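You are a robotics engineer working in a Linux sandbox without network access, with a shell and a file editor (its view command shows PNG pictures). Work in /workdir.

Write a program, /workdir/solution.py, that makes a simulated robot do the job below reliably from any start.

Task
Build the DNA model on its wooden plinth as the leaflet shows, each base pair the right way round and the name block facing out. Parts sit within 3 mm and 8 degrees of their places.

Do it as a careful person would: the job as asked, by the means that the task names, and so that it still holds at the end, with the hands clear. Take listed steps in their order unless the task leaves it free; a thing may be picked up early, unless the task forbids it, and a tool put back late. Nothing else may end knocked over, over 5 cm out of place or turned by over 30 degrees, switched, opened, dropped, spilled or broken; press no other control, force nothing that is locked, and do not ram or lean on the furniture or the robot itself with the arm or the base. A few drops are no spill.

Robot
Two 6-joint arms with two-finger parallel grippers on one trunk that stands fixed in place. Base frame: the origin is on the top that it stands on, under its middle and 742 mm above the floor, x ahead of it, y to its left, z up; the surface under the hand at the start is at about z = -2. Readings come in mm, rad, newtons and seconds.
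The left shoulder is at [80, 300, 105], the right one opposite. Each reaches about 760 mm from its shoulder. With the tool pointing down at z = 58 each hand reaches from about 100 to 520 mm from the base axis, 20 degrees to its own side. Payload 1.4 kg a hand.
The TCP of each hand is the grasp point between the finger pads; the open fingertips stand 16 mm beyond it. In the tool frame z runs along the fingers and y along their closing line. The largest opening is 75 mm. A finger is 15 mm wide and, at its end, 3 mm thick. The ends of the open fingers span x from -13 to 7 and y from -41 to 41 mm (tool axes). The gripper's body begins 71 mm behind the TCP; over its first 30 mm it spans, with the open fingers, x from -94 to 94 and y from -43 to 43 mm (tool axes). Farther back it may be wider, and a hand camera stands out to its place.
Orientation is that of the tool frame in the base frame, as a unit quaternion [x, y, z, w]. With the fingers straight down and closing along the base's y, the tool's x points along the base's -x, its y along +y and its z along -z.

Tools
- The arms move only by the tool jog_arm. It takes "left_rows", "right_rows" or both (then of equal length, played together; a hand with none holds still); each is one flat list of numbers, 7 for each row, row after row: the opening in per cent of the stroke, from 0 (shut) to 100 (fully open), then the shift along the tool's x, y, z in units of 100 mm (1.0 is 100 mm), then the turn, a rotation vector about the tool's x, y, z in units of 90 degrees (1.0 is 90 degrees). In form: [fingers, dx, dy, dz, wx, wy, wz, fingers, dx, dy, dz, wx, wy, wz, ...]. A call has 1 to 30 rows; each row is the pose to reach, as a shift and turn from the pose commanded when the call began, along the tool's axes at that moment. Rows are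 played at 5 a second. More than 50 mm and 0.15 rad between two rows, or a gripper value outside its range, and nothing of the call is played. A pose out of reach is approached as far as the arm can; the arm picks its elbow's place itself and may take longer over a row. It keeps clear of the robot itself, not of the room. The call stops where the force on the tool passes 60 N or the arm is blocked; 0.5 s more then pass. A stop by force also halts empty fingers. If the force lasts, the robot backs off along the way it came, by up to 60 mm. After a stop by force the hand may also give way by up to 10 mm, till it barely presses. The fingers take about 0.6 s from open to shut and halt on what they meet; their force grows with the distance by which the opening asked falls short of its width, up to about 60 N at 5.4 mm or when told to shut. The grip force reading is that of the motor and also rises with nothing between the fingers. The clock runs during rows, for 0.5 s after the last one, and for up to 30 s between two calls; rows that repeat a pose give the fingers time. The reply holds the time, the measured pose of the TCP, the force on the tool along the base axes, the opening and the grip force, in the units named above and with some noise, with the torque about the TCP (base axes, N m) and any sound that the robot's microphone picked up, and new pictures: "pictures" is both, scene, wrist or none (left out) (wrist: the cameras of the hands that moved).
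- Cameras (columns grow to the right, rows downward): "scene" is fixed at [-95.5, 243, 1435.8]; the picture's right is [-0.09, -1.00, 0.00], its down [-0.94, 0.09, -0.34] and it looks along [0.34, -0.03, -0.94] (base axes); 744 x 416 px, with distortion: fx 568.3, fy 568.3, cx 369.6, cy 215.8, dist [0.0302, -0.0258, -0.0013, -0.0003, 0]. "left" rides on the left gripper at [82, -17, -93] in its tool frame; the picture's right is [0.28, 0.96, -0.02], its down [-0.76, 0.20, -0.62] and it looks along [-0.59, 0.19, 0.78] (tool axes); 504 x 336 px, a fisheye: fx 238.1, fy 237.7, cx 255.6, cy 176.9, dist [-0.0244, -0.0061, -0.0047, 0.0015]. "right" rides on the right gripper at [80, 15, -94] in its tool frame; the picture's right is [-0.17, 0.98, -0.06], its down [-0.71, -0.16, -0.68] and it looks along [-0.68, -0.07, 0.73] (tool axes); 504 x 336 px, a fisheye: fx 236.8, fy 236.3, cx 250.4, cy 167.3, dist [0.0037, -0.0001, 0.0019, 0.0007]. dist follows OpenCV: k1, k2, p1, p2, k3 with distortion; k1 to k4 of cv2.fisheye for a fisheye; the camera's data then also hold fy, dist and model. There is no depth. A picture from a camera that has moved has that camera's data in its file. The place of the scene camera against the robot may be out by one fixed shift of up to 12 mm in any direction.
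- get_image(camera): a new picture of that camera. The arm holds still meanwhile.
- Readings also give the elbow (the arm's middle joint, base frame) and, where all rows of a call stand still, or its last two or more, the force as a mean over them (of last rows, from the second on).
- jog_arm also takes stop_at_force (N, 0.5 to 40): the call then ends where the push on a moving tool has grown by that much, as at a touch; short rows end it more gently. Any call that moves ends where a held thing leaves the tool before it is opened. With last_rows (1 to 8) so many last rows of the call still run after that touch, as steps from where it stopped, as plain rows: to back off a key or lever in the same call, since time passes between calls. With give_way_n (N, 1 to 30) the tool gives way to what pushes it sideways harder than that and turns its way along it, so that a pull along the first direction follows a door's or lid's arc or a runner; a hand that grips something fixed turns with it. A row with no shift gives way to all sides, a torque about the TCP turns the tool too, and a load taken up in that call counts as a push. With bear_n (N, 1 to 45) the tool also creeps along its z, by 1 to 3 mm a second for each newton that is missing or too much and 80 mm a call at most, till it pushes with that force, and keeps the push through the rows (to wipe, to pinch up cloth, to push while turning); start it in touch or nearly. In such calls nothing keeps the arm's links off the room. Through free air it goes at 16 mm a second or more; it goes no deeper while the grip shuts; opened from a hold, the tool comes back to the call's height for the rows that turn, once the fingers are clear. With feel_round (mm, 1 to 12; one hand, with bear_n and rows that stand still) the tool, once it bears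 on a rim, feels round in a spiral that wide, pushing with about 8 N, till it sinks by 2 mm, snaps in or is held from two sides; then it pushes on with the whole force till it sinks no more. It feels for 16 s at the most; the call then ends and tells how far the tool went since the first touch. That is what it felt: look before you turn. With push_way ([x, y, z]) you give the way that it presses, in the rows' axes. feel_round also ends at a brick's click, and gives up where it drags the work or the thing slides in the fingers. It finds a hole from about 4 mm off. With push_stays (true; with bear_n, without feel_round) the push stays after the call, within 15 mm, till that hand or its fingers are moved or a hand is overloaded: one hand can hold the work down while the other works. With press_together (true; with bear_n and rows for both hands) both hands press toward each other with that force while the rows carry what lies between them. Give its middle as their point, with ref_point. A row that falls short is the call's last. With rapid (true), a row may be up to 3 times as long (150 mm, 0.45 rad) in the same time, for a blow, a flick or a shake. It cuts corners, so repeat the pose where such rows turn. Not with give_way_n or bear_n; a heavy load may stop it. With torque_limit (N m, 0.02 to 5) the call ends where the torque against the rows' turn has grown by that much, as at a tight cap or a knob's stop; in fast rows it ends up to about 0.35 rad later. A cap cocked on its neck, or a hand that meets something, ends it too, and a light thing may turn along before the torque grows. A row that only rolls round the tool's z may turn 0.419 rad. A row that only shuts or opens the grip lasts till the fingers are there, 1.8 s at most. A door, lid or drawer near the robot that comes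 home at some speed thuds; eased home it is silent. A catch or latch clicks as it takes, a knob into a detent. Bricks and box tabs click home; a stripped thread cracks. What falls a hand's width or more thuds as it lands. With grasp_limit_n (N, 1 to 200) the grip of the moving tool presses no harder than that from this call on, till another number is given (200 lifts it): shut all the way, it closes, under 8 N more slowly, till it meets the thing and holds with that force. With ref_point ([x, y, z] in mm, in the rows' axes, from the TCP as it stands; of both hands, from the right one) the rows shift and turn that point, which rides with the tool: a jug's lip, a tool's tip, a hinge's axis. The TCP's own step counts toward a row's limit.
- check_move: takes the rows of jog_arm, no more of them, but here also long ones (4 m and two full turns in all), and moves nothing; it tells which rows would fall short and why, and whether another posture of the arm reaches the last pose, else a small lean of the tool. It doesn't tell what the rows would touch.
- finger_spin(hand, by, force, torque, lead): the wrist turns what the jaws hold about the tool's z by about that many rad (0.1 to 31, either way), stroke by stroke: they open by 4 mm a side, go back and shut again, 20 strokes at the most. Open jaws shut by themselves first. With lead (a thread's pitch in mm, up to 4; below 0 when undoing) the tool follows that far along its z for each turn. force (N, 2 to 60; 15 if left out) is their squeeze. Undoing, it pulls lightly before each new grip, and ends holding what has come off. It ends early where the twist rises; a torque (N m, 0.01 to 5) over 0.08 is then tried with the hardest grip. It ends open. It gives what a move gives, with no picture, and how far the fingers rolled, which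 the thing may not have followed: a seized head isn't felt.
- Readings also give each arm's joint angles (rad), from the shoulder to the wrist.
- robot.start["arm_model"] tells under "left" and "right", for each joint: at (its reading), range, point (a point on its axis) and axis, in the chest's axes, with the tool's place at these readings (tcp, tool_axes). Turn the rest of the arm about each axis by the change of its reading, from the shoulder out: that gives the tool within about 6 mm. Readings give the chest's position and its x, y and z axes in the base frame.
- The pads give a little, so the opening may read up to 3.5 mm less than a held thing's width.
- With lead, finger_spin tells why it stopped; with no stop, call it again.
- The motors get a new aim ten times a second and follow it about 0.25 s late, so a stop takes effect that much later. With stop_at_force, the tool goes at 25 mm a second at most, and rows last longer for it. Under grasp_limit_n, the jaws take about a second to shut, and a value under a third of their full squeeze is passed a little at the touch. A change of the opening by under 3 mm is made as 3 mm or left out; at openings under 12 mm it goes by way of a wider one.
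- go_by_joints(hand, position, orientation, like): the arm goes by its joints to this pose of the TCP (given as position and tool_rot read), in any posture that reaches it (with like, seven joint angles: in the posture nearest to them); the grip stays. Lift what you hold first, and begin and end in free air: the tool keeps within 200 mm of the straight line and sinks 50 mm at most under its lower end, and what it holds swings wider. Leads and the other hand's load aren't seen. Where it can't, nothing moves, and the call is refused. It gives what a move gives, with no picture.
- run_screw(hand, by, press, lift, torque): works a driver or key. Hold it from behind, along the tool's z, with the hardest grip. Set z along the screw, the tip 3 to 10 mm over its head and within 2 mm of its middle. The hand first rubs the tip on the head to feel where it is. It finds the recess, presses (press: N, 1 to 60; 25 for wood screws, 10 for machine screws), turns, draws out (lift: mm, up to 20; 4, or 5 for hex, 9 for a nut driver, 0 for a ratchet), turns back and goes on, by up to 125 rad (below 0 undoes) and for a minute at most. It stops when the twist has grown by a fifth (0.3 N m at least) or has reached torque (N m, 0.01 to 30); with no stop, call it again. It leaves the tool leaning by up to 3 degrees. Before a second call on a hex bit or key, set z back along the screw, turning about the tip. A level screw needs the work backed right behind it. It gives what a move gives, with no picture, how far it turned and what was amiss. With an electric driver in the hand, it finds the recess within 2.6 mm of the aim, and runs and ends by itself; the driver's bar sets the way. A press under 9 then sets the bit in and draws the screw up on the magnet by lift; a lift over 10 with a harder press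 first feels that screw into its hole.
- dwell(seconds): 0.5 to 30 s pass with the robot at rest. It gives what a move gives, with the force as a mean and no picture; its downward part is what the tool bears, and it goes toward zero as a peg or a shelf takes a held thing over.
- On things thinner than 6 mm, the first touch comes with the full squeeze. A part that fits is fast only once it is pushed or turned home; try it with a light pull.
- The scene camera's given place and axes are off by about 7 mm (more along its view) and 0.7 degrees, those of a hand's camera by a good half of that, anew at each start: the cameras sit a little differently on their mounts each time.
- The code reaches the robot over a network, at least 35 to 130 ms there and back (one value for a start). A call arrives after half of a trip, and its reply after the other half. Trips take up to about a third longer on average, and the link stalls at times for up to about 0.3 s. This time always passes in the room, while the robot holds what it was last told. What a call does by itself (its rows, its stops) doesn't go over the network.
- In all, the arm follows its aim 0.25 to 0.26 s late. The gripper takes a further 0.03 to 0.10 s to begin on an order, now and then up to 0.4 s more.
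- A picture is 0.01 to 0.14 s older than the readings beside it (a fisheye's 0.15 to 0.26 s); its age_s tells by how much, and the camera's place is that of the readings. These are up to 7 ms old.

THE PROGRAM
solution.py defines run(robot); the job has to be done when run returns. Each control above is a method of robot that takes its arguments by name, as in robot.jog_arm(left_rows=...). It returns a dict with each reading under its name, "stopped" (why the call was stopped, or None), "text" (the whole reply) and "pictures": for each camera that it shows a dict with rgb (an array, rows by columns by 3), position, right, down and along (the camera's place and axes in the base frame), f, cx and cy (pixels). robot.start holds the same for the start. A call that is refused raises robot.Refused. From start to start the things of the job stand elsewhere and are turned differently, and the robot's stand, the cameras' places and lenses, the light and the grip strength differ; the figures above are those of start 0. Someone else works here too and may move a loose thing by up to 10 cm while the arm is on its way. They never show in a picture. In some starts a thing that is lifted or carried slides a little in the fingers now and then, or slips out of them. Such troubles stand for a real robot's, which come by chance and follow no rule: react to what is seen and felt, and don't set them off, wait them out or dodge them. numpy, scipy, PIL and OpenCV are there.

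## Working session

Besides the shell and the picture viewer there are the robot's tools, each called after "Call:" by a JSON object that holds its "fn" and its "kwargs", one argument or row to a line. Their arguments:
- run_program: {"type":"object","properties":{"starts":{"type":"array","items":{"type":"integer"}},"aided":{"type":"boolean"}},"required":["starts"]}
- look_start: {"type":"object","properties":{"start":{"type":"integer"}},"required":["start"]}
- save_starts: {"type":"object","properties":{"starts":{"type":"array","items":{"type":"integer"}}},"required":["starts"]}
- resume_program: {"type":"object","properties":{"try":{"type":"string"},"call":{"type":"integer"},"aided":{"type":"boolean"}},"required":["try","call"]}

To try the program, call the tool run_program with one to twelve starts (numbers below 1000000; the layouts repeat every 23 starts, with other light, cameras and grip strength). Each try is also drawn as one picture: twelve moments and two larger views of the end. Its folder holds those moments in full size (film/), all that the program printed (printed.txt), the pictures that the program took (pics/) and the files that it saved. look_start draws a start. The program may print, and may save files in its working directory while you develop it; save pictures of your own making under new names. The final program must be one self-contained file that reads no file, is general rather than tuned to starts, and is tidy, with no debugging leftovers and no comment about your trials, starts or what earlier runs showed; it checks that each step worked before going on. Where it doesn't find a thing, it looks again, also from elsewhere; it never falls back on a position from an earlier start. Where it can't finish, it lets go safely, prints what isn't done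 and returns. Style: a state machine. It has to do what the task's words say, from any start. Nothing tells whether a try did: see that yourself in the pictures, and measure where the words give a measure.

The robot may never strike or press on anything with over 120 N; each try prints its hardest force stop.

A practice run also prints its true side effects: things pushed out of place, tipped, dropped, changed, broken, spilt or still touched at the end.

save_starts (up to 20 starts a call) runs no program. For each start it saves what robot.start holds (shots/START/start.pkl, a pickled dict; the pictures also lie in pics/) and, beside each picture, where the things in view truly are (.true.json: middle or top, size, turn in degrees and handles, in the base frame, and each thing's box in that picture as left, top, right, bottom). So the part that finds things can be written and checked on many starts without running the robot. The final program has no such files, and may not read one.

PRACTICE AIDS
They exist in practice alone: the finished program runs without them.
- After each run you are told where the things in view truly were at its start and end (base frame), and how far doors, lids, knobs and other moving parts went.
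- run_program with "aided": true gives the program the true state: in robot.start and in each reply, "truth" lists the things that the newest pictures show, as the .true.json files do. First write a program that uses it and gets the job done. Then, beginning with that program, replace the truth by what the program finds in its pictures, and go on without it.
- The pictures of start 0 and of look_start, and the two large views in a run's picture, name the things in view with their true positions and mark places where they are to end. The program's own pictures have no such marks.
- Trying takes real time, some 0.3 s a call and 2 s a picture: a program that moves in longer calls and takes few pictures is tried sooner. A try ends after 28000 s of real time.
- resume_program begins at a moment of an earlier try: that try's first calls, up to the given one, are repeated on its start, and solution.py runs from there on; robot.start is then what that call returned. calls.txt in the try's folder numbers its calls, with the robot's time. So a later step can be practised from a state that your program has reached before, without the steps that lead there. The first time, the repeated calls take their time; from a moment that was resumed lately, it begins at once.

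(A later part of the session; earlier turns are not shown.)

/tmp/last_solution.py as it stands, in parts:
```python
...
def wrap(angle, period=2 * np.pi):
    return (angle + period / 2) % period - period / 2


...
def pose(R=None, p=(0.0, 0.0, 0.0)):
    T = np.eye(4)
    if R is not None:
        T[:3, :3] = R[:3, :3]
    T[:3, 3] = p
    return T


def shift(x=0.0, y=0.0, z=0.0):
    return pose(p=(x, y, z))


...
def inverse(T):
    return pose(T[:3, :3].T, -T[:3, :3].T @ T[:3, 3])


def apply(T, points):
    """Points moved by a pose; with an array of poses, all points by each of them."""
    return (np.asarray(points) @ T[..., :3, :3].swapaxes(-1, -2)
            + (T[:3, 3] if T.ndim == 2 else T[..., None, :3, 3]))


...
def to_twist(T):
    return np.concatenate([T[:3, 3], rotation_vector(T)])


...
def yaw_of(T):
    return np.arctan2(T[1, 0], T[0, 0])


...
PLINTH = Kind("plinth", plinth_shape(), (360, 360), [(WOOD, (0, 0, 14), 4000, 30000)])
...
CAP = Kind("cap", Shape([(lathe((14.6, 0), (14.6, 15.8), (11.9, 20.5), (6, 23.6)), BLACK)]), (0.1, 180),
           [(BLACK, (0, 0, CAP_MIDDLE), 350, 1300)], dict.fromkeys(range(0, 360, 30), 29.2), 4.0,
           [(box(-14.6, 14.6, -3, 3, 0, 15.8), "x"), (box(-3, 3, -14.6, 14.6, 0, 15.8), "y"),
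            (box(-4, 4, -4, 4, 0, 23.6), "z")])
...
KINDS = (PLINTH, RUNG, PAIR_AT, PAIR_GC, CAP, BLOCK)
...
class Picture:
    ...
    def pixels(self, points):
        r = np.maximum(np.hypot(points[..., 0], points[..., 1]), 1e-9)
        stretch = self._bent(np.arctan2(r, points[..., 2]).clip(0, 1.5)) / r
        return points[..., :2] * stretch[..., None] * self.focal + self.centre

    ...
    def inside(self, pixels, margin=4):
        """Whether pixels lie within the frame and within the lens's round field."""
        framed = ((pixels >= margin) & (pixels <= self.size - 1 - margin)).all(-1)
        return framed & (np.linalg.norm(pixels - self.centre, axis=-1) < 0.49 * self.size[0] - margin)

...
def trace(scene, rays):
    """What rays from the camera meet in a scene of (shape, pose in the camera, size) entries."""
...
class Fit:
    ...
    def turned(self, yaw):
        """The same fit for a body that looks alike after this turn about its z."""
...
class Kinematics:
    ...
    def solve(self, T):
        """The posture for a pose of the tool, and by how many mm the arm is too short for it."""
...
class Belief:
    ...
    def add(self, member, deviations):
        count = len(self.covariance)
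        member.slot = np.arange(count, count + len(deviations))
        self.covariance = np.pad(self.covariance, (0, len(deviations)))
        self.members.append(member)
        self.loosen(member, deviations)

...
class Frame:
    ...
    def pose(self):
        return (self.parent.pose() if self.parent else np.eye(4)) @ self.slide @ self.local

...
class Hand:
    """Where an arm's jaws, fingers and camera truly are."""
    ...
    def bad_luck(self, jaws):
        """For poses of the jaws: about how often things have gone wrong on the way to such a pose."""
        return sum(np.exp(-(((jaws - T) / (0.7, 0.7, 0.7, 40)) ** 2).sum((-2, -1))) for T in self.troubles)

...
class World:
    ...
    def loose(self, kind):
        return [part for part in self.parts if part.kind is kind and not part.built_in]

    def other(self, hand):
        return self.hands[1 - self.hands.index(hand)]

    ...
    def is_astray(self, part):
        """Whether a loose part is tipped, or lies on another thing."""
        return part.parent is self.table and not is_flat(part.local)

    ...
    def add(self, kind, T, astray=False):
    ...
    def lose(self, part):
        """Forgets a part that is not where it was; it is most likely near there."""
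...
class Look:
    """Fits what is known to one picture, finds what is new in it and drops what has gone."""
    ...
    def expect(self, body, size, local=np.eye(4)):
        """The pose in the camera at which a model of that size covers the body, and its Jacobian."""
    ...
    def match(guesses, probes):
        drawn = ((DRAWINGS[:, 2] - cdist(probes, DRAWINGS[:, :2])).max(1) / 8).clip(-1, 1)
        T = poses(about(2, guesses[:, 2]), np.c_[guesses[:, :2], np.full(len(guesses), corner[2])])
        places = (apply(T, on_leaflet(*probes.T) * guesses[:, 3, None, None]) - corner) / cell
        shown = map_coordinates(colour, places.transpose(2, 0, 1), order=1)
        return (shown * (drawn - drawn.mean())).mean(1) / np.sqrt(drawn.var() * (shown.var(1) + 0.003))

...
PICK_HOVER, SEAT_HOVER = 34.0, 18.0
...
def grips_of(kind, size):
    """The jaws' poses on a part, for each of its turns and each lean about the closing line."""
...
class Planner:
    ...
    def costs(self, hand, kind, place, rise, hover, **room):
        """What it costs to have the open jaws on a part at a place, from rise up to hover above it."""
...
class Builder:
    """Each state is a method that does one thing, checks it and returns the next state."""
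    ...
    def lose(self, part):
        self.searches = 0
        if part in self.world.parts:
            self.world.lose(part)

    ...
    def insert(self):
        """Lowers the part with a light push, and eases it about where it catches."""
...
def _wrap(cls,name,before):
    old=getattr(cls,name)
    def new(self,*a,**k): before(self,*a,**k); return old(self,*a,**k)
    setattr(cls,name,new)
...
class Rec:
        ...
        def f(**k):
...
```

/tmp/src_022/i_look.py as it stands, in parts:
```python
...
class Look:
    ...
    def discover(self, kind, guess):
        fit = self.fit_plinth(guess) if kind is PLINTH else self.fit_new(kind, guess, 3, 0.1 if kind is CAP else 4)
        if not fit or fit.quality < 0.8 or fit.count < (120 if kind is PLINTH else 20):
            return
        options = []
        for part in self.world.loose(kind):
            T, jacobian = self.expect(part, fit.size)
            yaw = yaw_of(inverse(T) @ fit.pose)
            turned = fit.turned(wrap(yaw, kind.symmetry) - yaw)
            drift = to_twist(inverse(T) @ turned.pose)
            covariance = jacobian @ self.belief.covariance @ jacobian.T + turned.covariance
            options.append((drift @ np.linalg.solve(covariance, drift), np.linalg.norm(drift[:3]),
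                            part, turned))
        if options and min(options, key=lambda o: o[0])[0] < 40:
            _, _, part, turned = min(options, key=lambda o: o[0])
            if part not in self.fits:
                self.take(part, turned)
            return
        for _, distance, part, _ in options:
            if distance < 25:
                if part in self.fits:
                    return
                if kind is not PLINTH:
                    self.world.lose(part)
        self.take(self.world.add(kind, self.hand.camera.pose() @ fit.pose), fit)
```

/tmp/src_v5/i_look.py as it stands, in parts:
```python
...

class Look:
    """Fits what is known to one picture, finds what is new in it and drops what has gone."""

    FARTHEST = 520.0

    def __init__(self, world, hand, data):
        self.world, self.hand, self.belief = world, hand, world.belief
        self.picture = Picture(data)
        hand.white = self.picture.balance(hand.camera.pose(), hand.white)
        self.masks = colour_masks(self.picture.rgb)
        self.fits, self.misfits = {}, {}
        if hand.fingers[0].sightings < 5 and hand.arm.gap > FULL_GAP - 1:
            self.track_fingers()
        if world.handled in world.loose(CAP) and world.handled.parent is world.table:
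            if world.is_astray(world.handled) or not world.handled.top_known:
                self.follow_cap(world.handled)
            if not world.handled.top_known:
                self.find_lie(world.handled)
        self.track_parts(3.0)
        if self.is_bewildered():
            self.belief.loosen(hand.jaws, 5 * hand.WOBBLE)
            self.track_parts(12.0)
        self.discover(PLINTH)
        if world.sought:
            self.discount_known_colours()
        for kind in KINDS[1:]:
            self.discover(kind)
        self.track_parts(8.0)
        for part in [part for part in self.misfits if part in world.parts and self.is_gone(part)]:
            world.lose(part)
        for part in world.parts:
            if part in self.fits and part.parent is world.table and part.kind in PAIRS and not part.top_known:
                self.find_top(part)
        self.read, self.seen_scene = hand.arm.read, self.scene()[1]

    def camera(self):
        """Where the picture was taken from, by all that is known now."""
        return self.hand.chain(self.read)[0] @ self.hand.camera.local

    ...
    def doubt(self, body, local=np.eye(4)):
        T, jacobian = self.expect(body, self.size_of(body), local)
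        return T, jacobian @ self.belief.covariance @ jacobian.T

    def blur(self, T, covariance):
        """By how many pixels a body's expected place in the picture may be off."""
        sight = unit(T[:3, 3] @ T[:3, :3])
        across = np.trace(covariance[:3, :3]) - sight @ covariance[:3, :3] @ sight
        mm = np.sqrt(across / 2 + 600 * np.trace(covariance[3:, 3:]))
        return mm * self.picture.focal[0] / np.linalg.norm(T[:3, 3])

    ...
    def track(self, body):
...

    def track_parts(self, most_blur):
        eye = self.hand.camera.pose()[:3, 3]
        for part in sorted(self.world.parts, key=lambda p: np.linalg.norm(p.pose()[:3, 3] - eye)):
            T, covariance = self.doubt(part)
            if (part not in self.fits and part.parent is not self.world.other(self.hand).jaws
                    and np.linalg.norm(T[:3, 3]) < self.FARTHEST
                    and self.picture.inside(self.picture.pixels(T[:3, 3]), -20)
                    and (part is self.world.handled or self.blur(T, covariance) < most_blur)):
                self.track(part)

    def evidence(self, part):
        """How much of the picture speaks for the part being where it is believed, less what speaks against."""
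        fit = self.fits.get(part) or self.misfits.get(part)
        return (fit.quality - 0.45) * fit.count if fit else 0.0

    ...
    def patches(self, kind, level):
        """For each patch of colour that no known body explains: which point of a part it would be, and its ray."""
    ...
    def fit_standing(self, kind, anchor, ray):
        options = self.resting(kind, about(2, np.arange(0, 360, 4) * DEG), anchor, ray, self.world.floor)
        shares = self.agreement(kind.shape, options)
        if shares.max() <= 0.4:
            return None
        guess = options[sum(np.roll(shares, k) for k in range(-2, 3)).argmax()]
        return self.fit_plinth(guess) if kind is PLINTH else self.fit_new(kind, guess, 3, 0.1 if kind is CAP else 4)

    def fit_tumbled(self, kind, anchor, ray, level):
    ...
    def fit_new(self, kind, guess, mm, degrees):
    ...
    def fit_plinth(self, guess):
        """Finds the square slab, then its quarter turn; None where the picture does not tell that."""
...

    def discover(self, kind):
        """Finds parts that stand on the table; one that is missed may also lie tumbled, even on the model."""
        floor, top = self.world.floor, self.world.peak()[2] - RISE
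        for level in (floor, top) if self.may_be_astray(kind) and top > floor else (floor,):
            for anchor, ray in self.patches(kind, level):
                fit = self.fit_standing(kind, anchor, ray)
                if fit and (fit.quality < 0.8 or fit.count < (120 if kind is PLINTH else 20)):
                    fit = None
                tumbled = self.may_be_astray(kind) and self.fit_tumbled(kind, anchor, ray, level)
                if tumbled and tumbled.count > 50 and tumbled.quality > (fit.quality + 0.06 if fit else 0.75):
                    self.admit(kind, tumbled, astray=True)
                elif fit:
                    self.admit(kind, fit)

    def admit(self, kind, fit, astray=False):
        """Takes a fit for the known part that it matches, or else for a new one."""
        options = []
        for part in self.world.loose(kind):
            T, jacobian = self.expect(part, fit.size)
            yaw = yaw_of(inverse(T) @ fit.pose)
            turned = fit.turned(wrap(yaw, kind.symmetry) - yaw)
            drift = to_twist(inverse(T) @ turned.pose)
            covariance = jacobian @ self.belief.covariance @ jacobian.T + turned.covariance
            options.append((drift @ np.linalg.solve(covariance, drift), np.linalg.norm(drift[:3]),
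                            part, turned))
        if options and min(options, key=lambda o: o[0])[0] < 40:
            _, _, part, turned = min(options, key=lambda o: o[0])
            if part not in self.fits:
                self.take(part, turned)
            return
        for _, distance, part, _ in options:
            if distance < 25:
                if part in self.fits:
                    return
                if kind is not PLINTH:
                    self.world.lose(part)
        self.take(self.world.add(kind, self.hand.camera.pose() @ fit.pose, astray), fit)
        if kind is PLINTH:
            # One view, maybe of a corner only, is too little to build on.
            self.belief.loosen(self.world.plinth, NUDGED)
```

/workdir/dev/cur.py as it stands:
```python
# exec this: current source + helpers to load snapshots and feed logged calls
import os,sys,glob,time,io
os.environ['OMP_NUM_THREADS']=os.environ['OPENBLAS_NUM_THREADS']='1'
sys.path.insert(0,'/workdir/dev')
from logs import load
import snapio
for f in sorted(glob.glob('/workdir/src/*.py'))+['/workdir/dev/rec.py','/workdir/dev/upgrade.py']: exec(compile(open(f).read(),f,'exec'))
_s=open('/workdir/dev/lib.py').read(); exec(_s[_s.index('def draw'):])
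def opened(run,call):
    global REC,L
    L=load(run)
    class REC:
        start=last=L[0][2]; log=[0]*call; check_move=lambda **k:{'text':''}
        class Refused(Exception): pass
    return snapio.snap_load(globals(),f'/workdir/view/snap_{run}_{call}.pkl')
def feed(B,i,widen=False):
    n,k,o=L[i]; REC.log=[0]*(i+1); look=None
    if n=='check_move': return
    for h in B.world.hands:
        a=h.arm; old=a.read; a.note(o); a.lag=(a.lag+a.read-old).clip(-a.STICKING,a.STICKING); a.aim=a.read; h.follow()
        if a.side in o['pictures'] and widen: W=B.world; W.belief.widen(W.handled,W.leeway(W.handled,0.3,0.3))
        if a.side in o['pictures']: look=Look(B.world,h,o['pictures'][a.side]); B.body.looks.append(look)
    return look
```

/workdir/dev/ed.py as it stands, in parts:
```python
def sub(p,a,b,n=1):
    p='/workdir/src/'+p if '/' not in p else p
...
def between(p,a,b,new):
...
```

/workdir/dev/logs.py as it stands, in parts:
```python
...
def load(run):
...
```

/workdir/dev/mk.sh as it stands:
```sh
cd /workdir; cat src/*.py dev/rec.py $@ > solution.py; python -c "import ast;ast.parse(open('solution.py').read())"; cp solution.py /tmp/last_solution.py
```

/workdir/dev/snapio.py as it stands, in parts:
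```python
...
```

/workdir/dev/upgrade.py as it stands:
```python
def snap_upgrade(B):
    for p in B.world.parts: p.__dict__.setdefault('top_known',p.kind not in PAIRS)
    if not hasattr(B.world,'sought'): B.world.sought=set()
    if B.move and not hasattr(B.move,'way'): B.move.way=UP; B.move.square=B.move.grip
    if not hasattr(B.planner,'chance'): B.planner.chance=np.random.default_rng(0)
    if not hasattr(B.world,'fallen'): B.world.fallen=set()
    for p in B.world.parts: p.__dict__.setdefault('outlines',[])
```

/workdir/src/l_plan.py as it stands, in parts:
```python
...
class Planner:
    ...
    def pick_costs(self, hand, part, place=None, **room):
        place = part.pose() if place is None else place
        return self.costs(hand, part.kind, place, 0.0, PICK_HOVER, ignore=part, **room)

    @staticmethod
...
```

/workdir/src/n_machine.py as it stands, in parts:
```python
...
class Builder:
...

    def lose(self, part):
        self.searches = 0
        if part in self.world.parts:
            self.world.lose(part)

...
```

View /workdir/view/a.png

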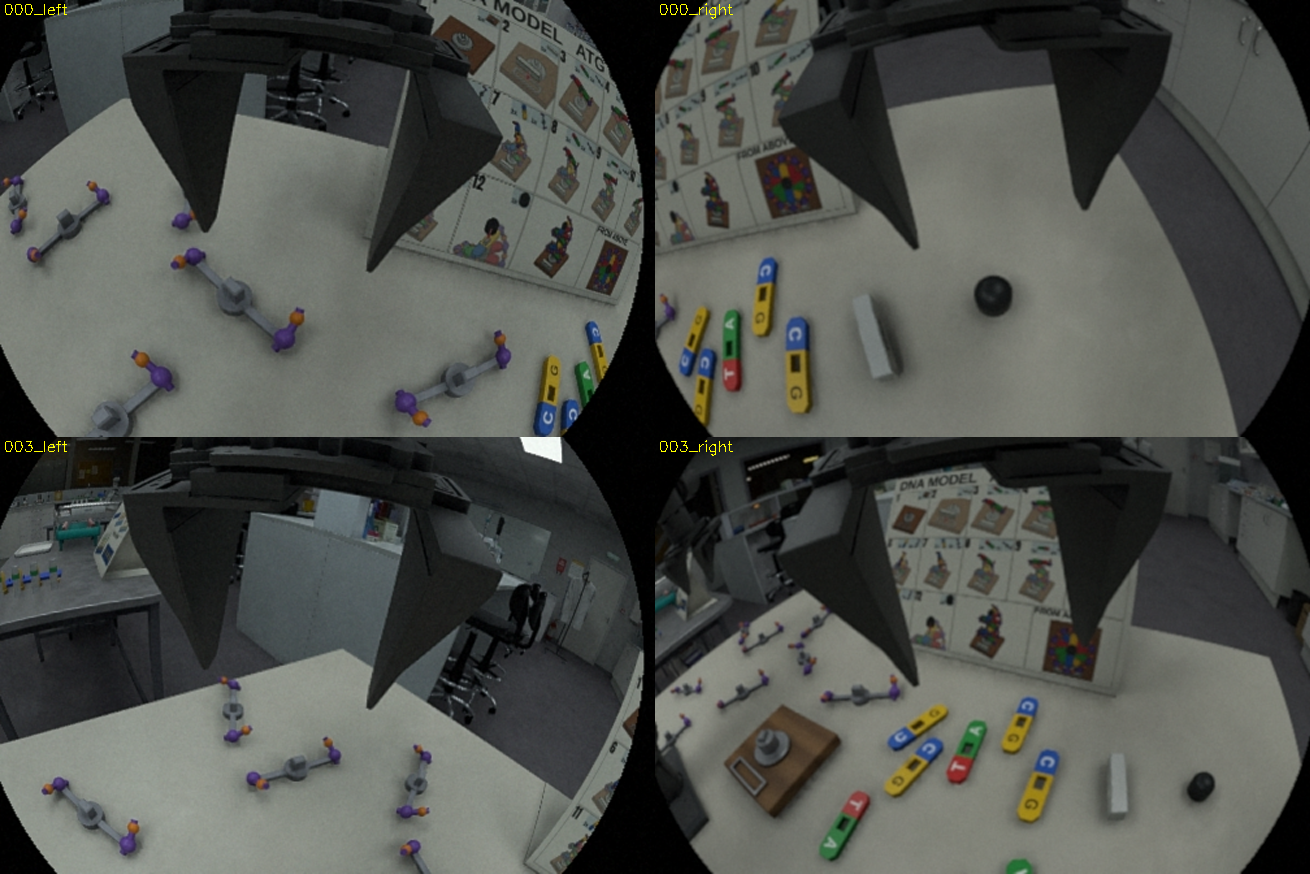

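```bash
cd /workdir
cat > dev/assoc.py <<'E'
# assoc.py TAG part: replays logged surveys with current src; records matches, losses and final errors
import sys,io; sys.path.insert(0,'/workdir/dev')
exec(open('/workdir/dev/cur.py').read())
import pickle,re
seen={}
for d in sorted(glob.glob('/workdir/runs/0*_start*')):
    if os.path.exists(d+'/log.pkl') and int(os.path.basename(d)[:3])>=16: seen.setdefault(d.split('start')[-1],[]).append(os.path.basename(d))
old=Look.take; M=[]; lost=[]
def take(s,b,f):
    if hasattr(b,'kind') and b.sightings:
        T,J=s.expect(b,f.size); d=to_twist(inverse(T)@f.pose); C=J@s.belief.covariance@J.T+f.covariance
        M.append((len(REC.log)-1,s.hand.arm.side,b.kind.name,sys._getframe(1).f_code.co_name,d@np.linalg.solve(C,d),np.linalg.norm(d[:3]),np.sqrt(np.trace(C[:2,:2])/2)))
    old(s,b,f)
Look.take=take
_wrap(World,'lose',lambda s,p:lost.append(p.kind.name))
DEBUG=lambda *a:0
out={}
for start in sorted(seen)[int(sys.argv[2])::2]:
    for run in seen[start][::-1]:
        try:
            L=load(run)
            if [n for n,k,o in L[:8]]!=['start']+['go_by_joints']*2+['jog_arm']*5 or L[0][2]['clock']>0: continue
            L[7][2]['pictures']['left']['rgb']; L[0][2]['pictures']['left']['rgb']
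        except Exception as e: continue
        class REC:
            start=last=L[0][2]; log=[0]; check_move=lambda **k:{'text':''}
            class Refused(Exception): pass
        M.clear(); lost.clear(); t=time.process_time()
        B=BUILDER=Builder(REC)
        for i in range(1,8): feed(B,i)
        out[run]=dict(M=list(M),lost=list(lost),parts=[(p.kind.name,p.pose(),p.sightings) for p in B.world.parts],size=B.world.size,floor=B.world.floor,t=time.process_time()-t)
        pickle.dump(out,open(f'/workdir/view/assoc_{sys.argv[1]}_{sys.argv[2]}.pkl','wb'))
        break
print(len(out))
E
python dev/assoc.py old 0 & python dev/assoc.py old 1; wait
```

```text
59
59
```

```bash
cd /workdir && cat > dev/assoc2.py <<'E'
import sys,pickle,numpy as np,collections
sys.path.insert(0,'/workdir/dev')
O={}
for k in (0,1): O.update(pickle.load(open(f'/workdir/view/assoc_{sys.argv[1]}_{k}.pkl','rb')))
print(len(O),'time',np.mean([o['t'] for o in O.values()]).round(1))
print('lost',collections.Counter(len(o['lost']) for o in O.values()),[(r,o['lost']) for r,o in O.items() if 0<len(o['lost'])<5])
print('parts',collections.Counter(len(o['parts']) for o in O.values()))
full={'rung':9,'A-T pair':5,'G-C pair':4,'cap':1,'plinth':1}
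for r,o in O.items():
    c=collections.Counter(p[0] for p in o['parts'])
    if any(c[k]>full[k] for k in full): print('too many',r,dict(c))
A=[(r,)+m for r,o in O.items() for m in o['M'] if r!='051_start314' or m[0]==0]
print('far matches:')
for a in sorted(A,key=lambda a:-a[6])[:25]: print(' ',*[f'{v:.1f}' if isinstance(v,float) else v for v in a])
for lo,hi in((0,2),(2,4),(4,8),(8,99)):
    for f in sorted({a[4] for a in A}):
        x=[a[5] for a in A if lo<=a[7]<hi and a[4]==f]
        if x: print(f,lo,hi,len(x),np.percentile(x,[50,90,99,100]).round(1))
E
python dev/assoc2.py old
```

```text
118 time 4.5
lost Counter({0: 114, 1: 2, 2: 1, 17: 1}) [('035_start136', ['A-T pair']), ('022_start66', ['G-C pair']), ('030_start117', ['G-C pair', 'G-C pair'])]
parts Counter({20: 108, 19: 10})
too many 027_start82 {'rung': 8, 'A-T pair': 5, 'G-C pair': 5, 'cap': 1, 'plinth': 1}
too many 051_start314 {'rung': 8, 'G-C pair': 5, 'plinth': 1, 'A-T pair': 5, 'cap': 1}
far matches:
  051_start314 0 right G-C pair admit 28.1 67.8 13.7
  033_start125 0 right rung admit 12.0 42.3 13.8
  029_start105 0 right rung admit 6.3 34.8 17.3
  029_start110 0 right rung admit 8.3 31.4 15.2
  027_start87 0 right rung admit 8.9 30.9 15.5
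  048_start5058 0 right G-C pair admit 6.7 30.5 13.0
  035_start136 0 right G-C pair admit 5.1 30.3 12.9
  045_start5001 3 left rung admit 20.8 30.0 6.6
  028_start90 0 right G-C pair admit 4.8 28.8 12.8
  029_start113 0 right G-C pair admit 4.3 28.0 13.2
  045_start5005 0 right A-T pair admit 5.7 27.0 14.3
  028_start99 3 right rung admit 6.3 25.1 10.7
  028_start106 0 right A-T pair admit 4.8 25.0 14.5
  017_start60 0 right A-T pair admit 4.7 24.7 14.2
  017_start59 0 right A-T pair admit 3.5 23.9 13.8
  030_start122 3 right rung admit 6.2 23.5 10.5
  027_start82 0 right A-T pair admit 5.9 23.0 13.9
  017_start53 3 right rung admit 7.5 22.8 11.5
  026_start76 3 right rung admit 7.1 21.6 11.0
  017_start58 0 right rung admit 2.2 21.4 15.9
  048_start306 3 right rung admit 5.8 19.9 12.2
  049_start308 0 right G-C pair admit 3.8 19.8 12.8
  027_start81 0 right rung admit 2.0 19.3 15.0
  022_start56 0 right rung admit 14.0 19.0 14.1
  027_start83 0 right A-T pair admit 3.9 19.0 13.8
admit 0 2 692 [ 1.4  5.1 17.  37.4]
track 0 2 6859 [ 0.2  1.3  3.7 12.4]
admit 2 4 33 [ 1.3  9.7 25.  26.5]
track 2 4 275 [1.1 3.2 5.4 9.8]
admit 4 8 189 [ 2.2  6.5 11.6 20.8]
track 4 8 102 [0.8 4.2 6.2 6.8]
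admit 8 99 82 [ 2.   8.3 17.9 28.1]
track 8 99 1 [1.1 1.1 1.1 1.1]
```

```bash
cd /workdir && python - <<'E'
import glob,re,collections
for f in sorted(glob.glob('runs/0*/trace.txt')):
    if int(f[5:8])<22: continue
    t=re.findall(r't=(\d+) MOVE (\w+) (.*?) ->',open(f).read())
    c=collections.Counter(x[2] for x in t)
    if c and c.most_common(1)[0][1]>2: print(f[5:-10],c.most_common(1))
E
python - <<'E'
import sys; sys.path.insert(0,'/workdir/dev')
import os; os.chdir('/workdir')
from ed import *
sub('i','''class Look:
    """Fits what''','''class Match:
    """A fit, taken for a known part.

    shift: how far the fit lies from where the part was expected.
    surprise: how unlikely that is; the farther off, the sooner it may be a neighbour that looks the same.
    """

    def __init__(self, look, part, fit):
        T, jacobian = look.expect(part, fit.size)
        yaw = yaw_of(inverse(T) @ fit.pose)
        self.part, self.fit = part, fit.turned(wrap(yaw, part.kind.symmetry) - yaw)
        drift, self.shift = to_twist(inverse(T) @ self.fit.pose), (self.fit.pose - T)[:3, 3]
        covariance = jacobian @ look.belief.covariance @ jacobian.T + self.fit.covariance
        self.surprise = drift @ np.linalg.solve(covariance, drift) + self.shift @ self.shift / 9 ** 2


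class Look:
    """Fits what''')
sub('i','''        self.discover(PLINTH)
''','''        self.discover(PLINTH)
        self.link_up()
''')
sub('i','''        return self.fit_plinth(guess) if kind is PLINTH else self.fit_new(kind, guess, 3, 0.1 if kind is CAP else 4)
''','''        fit = self.fit_plinth(guess) if kind is PLINTH else self.fit_new(kind, guess, 3, 0.1 if kind is CAP else 4)
        return fit if fit and fit.quality >= 0.8 and fit.count >= (120 if kind is PLINTH else 20) else None
''')
sub('i','''                if fit and (fit.quality < 0.8 or fit.count < (120 if kind is PLINTH else 20)):
                    fit = None
''','')
sub('i','''    def discover(self, kind):''','''    def link_up(self):
        """Finds the parts whose places in the picture are vague, first by the match that most others agree with."""
        vague = [part.kind for part in self.world.parts if self.is_in_view(part) and self.blur(*self.doubt(part)) > 3]
        fits = [(kind, self.fit_standing(kind, *patch)) for kind in KINDS[1:] if kind in vague
                for patch in self.patches(kind, self.world.floor)]
        while True:
            choices = [[Match(self, part, fit) for part in self.world.loose(kind)] for kind, fit in fits if fit]
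            matches = [match for choice in choices for match in choice
                       if match.surprise < 80 and match.part not in self.fits
                       and not any(rival.surprise < 40 and rival.part in self.fits for rival in choice)]
            shifts = np.reshape([match.shift for match in matches], (-1, 3))
            merits = 5 * np.exp(-(cdist(shifts, shifts) / 12) ** 2).sum(1) - [match.surprise for match in matches]
            if not (merits > -30).any():
                return
            self.take(matches[merits.argmax()].part, matches[merits.argmax()].fit)

    def discover(self, kind):''')
between('i','''        options = []
        for part in self.world.loose(kind):''','''        self.take(self.world.add(kind, self.hand''','''        matches = sorted((Match(self, part, fit) for part in self.world.loose(kind)), key=lambda each: each.surprise)
        if matches and matches[0].surprise < 40:
            if matches[0].part not in self.fits:
                self.take(matches[0].part, matches[0].fit)
            return
        for part in [match.part for match in matches if np.linalg.norm(match.shift) < 25]:
            if part in self.fits:
                return
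            if kind is not PLINTH:
                self.world.lose(part)
''')
between('i','''    def track_parts(self, most_blur):''','''    def evidence(self, part):''','''    def is_in_view(self, part):
        seen = apply(inverse(self.hand.camera.pose()), part.pose()[:3, 3])
        return (part.parent is not self.world.other(self.hand).jaws and np.linalg.norm(seen) < self.FARTHEST
                and self.picture.inside(self.picture.pixels(seen), -20))

    def track_parts(self, most_blur):
        eye = self.hand.camera.pose()[:3, 3]
        for part in sorted(self.world.parts, key=lambda p: np.linalg.norm(p.pose()[:3, 3] - eye)):
            if (part not in self.fits and self.is_in_view(part)
                    and (part is self.world.handled or self.blur(*self.doubt(part)) < most_blur)):
                self.track(part)

''')
E
cat dev/ed.py; sed -n '/def is_in_view/,/def is_bewildered/p;/def admit/,$p' src/i_look.py
```

```text
025_start76 [('name block [135. -34. -11.]', 3)]
030_start120 [('rung [  55. -166.   -6.]', 4)]
049_start303 [('rung [ 73. 164.  -8.]', 4)]
051_start314 [('rung [ 119. -272.  -10.]', 61)]
def sub(p,a,b,n=1):
    p='/workdir/src/'+p if '/' not in p else p
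    import glob
    p=glob.glob(p+'*')[0]; s=open(p).read()
    assert s.count(a)>=1,(p,a)
    assert n==0 or s.count(a)==n,(p,a,s.count(a))
    open(p,'w').write(s.replace(a,b))
def between(p,a,b,new):
    import glob
    p=glob.glob('/workdir/src/'+p+'*')[0]; s=open(p).read()
    assert s.count(a)==1,(p,a,s.count(a))
    i=s.index(a); j=s.index(b,i+1) if b else len(s)
    open(p,'w').write(s[:i]+new+s[j:])
    def is_in_view(self, part):
        seen = apply(inverse(self.hand.camera.pose()), part.pose()[:3, 3])
        return (part.parent is not self.world.other(self.hand).jaws and np.linalg.norm(seen) < self.FARTHEST
                and self.picture.inside(self.picture.pixels(seen), -20))

    def track_parts(self, most_blur):
        eye = self.hand.camera.pose()[:3, 3]
        for part in sorted(self.world.parts, key=lambda p: np.linalg.norm(p.pose()[:3, 3] - eye)):
            if (part not in self.fits and self.is_in_view(part)
                    and (part is self.world.handled or self.blur(*self.doubt(part)) < most_blur)):
                self.track(part)

    def evidence(self, part):
        """How much of the picture speaks for the part being where it is believed, less what speaks against."""
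        fit = self.fits.get(part) or self.misfits.get(part)
        return (fit.quality - 0.45) * fit.count if fit else 0.0

    def is_bewildered(self):
    def admit(self, kind, fit, astray=False):
        """Takes a fit for the known part that it matches, or else for a new one."""
        matches = sorted((Match(self, part, fit) for part in self.world.loose(kind)), key=lambda each: each.surprise)
        if matches and matches[0].surprise < 40:
            if matches[0].part not in self.fits:
                self.take(matches[0].part, matches[0].fit)
            return
        for part in [match.part for match in matches if np.linalg.norm(match.shift) < 25]:
            if part in self.fits:
                return
            if kind is not PLINTH:
                self.world.lose(part)
        self.take(self.world.add(kind, self.hand.camera.pose() @ fit.pose, astray), fit)
        if kind is PLINTH:
            # One view, maybe of a corner only, is too little to build on.
            self.belief.loosen(self.world.plinth, NUDGED)
```

```bash
cd /workdir && python dev/assoc.py new 0 & cd /workdir && python dev/assoc.py new 1; wait; python dev/assoc2.py new | cut -c1-250 | sed '10,28d'
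```

```text
59
59
118 time 4.3
lost Counter({0: 116, 1: 2}) [('045_start229', ['G-C pair']), ('022_start66', ['G-C pair'])]
parts Counter({20: 107, 19: 11})
far matches:
  029_start110 0 right rung link_up 8.3 31.4 15.2
  027_start87 0 right rung link_up 8.9 30.9 15.5
  045_start5001 3 left rung link_up 20.8 30.0 6.6
  051_start314 0 right G-C pair link_up 5.6 29.3 14.7
  028_start90 0 right G-C pair link_up 4.1 27.6 14.9
  017_start53 3 right rung link_up 5.5 21.5 12.9
admit 0 2 453 [ 1.5  5.7 15.4 33.6]
link_up 0 2 189 [ 2.6  7.1 19.2 30. ]
track 0 2 6847 [ 0.2  1.3  3.9 12.3]
admit 2 4 6 [ 2.3 18.2 21.1 21.4]
link_up 2 4 76 [ 3.2  8.1 20.2 21.5]
track 2 4 279 [1.1 3.4 6.1 9.8]
admit 4 8 56 [ 1.7  5.4  8.2 10.2]
link_up 4 8 119 [ 2.7  6.6 20.4 30.9]
track 4 8 99 [0.6 3.5 5.6 6.7]
admit 8 99 2 [4.8 6.3 6.7 6.7]
link_up 8 99 101 [ 2.4  7.  14.7 18.6]
track 8 99 1 [1.1 1.1 1.1 1.1]
```

```bash
cd /workdir && python - <<'E'
s=open('dev/assoc.py').read()
s=s.replace("out={}\n","""out={}
if 'old' in sys.argv[1]:
    exec(open('/tmp/src_v5/i_look.py').read()); old=Look.take; Look.take=take
if 'stress' in sys.argv[1]:
    _i=Hand.__init__
    def init(s,*a):
        _i(s,*a); g=np.random.default_rng(int(start)).uniform(0,7); v=12*np.array([np.cos(g),np.sin(g),0])*(1 if s.arm.side=='left' else -1)
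        s.linkage.foot.local=shift(*v)@s.linkage.foot.local
    Hand.__init__=init
""")
open('dev/assoc.py','w').write(s)
E
(python dev/assoc.py stressnew 0; python dev/assoc.py stressold 0) & (python dev/assoc.py stressnew 1; python dev/assoc.py stressold 1); wait; for t in stressnew stressold; do python dev/assoc2.py $t | grep -v "^ \|^admit\|^track\|^link" | cut -c1-300; done
```

```text
59
59
59
59
118 time 4.7
lost Counter({0: 114, 1: 3, 2: 1}) [('035_start136', ['A-T pair']), ('045_start229', ['G-C pair']), ('049_start305', ['A-T pair', 'A-T pair']), ('022_start66', ['G-C pair'])]
parts Counter({20: 104, 19: 10, 21: 3, 22: 1})
too many 029_start110 {'rung': 11, 'A-T pair': 5, 'G-C pair': 4, 'plinth': 1, 'cap': 1}
too many 048_start5058 {'rung': 9, 'A-T pair': 5, 'G-C pair': 5, 'plinth': 1, 'cap': 1}
too many 028_start90 {'rung': 9, 'A-T pair': 5, 'G-C pair': 5, 'cap': 1, 'plinth': 1}
too many 028_start99 {'rung': 10, 'A-T pair': 5, 'G-C pair': 4, 'plinth': 1, 'cap': 1}
far matches:
118 time 4.6
lost Counter({0: 114, 1: 2, 2: 2}) [('035_start136', ['A-T pair']), ('049_start305', ['A-T pair', 'A-T pair']), ('022_start66', ['G-C pair']), ('030_start117', ['G-C pair', 'G-C pair'])]
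parts Counter({20: 108, 19: 10})
far matches:
```

```bash
cd /workdir && python - <<'E'
import sys; sys.path.insert(0,'dev')
from ed import *
sub('h','''    def lose(self, part):
''','''    def drop_doubles(self):
        """Two parts cannot stand in one place: there the hands have seen the same one before they agreed on it."""
        standing = [part for part in self.parts if part.parent is self.table and not self.is_astray(part)]
        for first, second in itertools.combinations(sorted(standing, key=lambda part: -part.sightings), 2):
            if (first.kind is second.kind and second in self.parts
                    and np.linalg.norm((first.local - second.local)[:3, 3]) < 16):
                self.lose(second)

    def lose(self, part):
''')
sub('i','''        self.link_up()
''','''        self.link_up()
        world.drop_doubles()
''')
sub('l','''        return self.costs(hand, part.kind, place, 0.0, PICK_HOVER, ignore=part, **room)
''','''        tried_out = hand.bad_luck(place @ grips_of(part.kind, self.world.size)) > 5
        return np.where(tried_out, np.inf, self.costs(hand, part.kind, place, 0.0, PICK_HOVER, ignore=part, **room))
''')
E
(python dev/assoc.py stressnew 0; python dev/assoc.py new 0) & (python dev/assoc.py stressnew 1; python dev/assoc.py new 1); wait; for t in stressnew new; do python dev/assoc2.py $t | grep -v "^ \|^admit\|^track\|^link" | cut -c1-300; done
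```

```text
59
59
Still running in the background as job /tmp/bash_jobs.1000/d18dbd4a595a (pid 22103).
```

```bash
cd /workdir && cat /tmp/bash_jobs.1000/d18dbd4a595a/std*
```

```text
59
59
59
59
118 time 5.1
lost Counter({0: 110, 1: 6, 2: 2}) [('029_start110', ['rung', 'rung']), ('035_start136', ['A-T pair']), ('045_start229', ['G-C pair']), ('049_start305', ['A-T pair', 'A-T pair']), ('048_start5058', ['G-C pair']), ('022_start66', ['G-C pair']), ('028_start90', ['G-C pair']), ('028_start99', ['rung'])
parts Counter({20: 108, 19: 10})
far matches:
118 time 4.9
lost Counter({0: 116, 1: 2}) [('045_start229', ['G-C pair']), ('022_start66', ['G-C pair'])]
parts Counter({20: 107, 19: 11})
far matches:
```

```bash
cd /workdir && python - <<'E'
import sys; sys.path.insert(0,'dev')
from ed import *
sub('h','''        for first, second in itertools.combinations(sorted(standing, key=lambda part: -part.sightings), 2):
''','''        standing.sort(key=lambda part: (part is not self.handled, -part.sightings))
        for first, second in itertools.combinations(standing, 2):
''')
E
python dev/final.py; cp solution.py /tmp/final_v6.py; sh dev/mk.sh
```

```text
undefined set()
2946 lines; long: [] trailing: [] blank3: 0
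```

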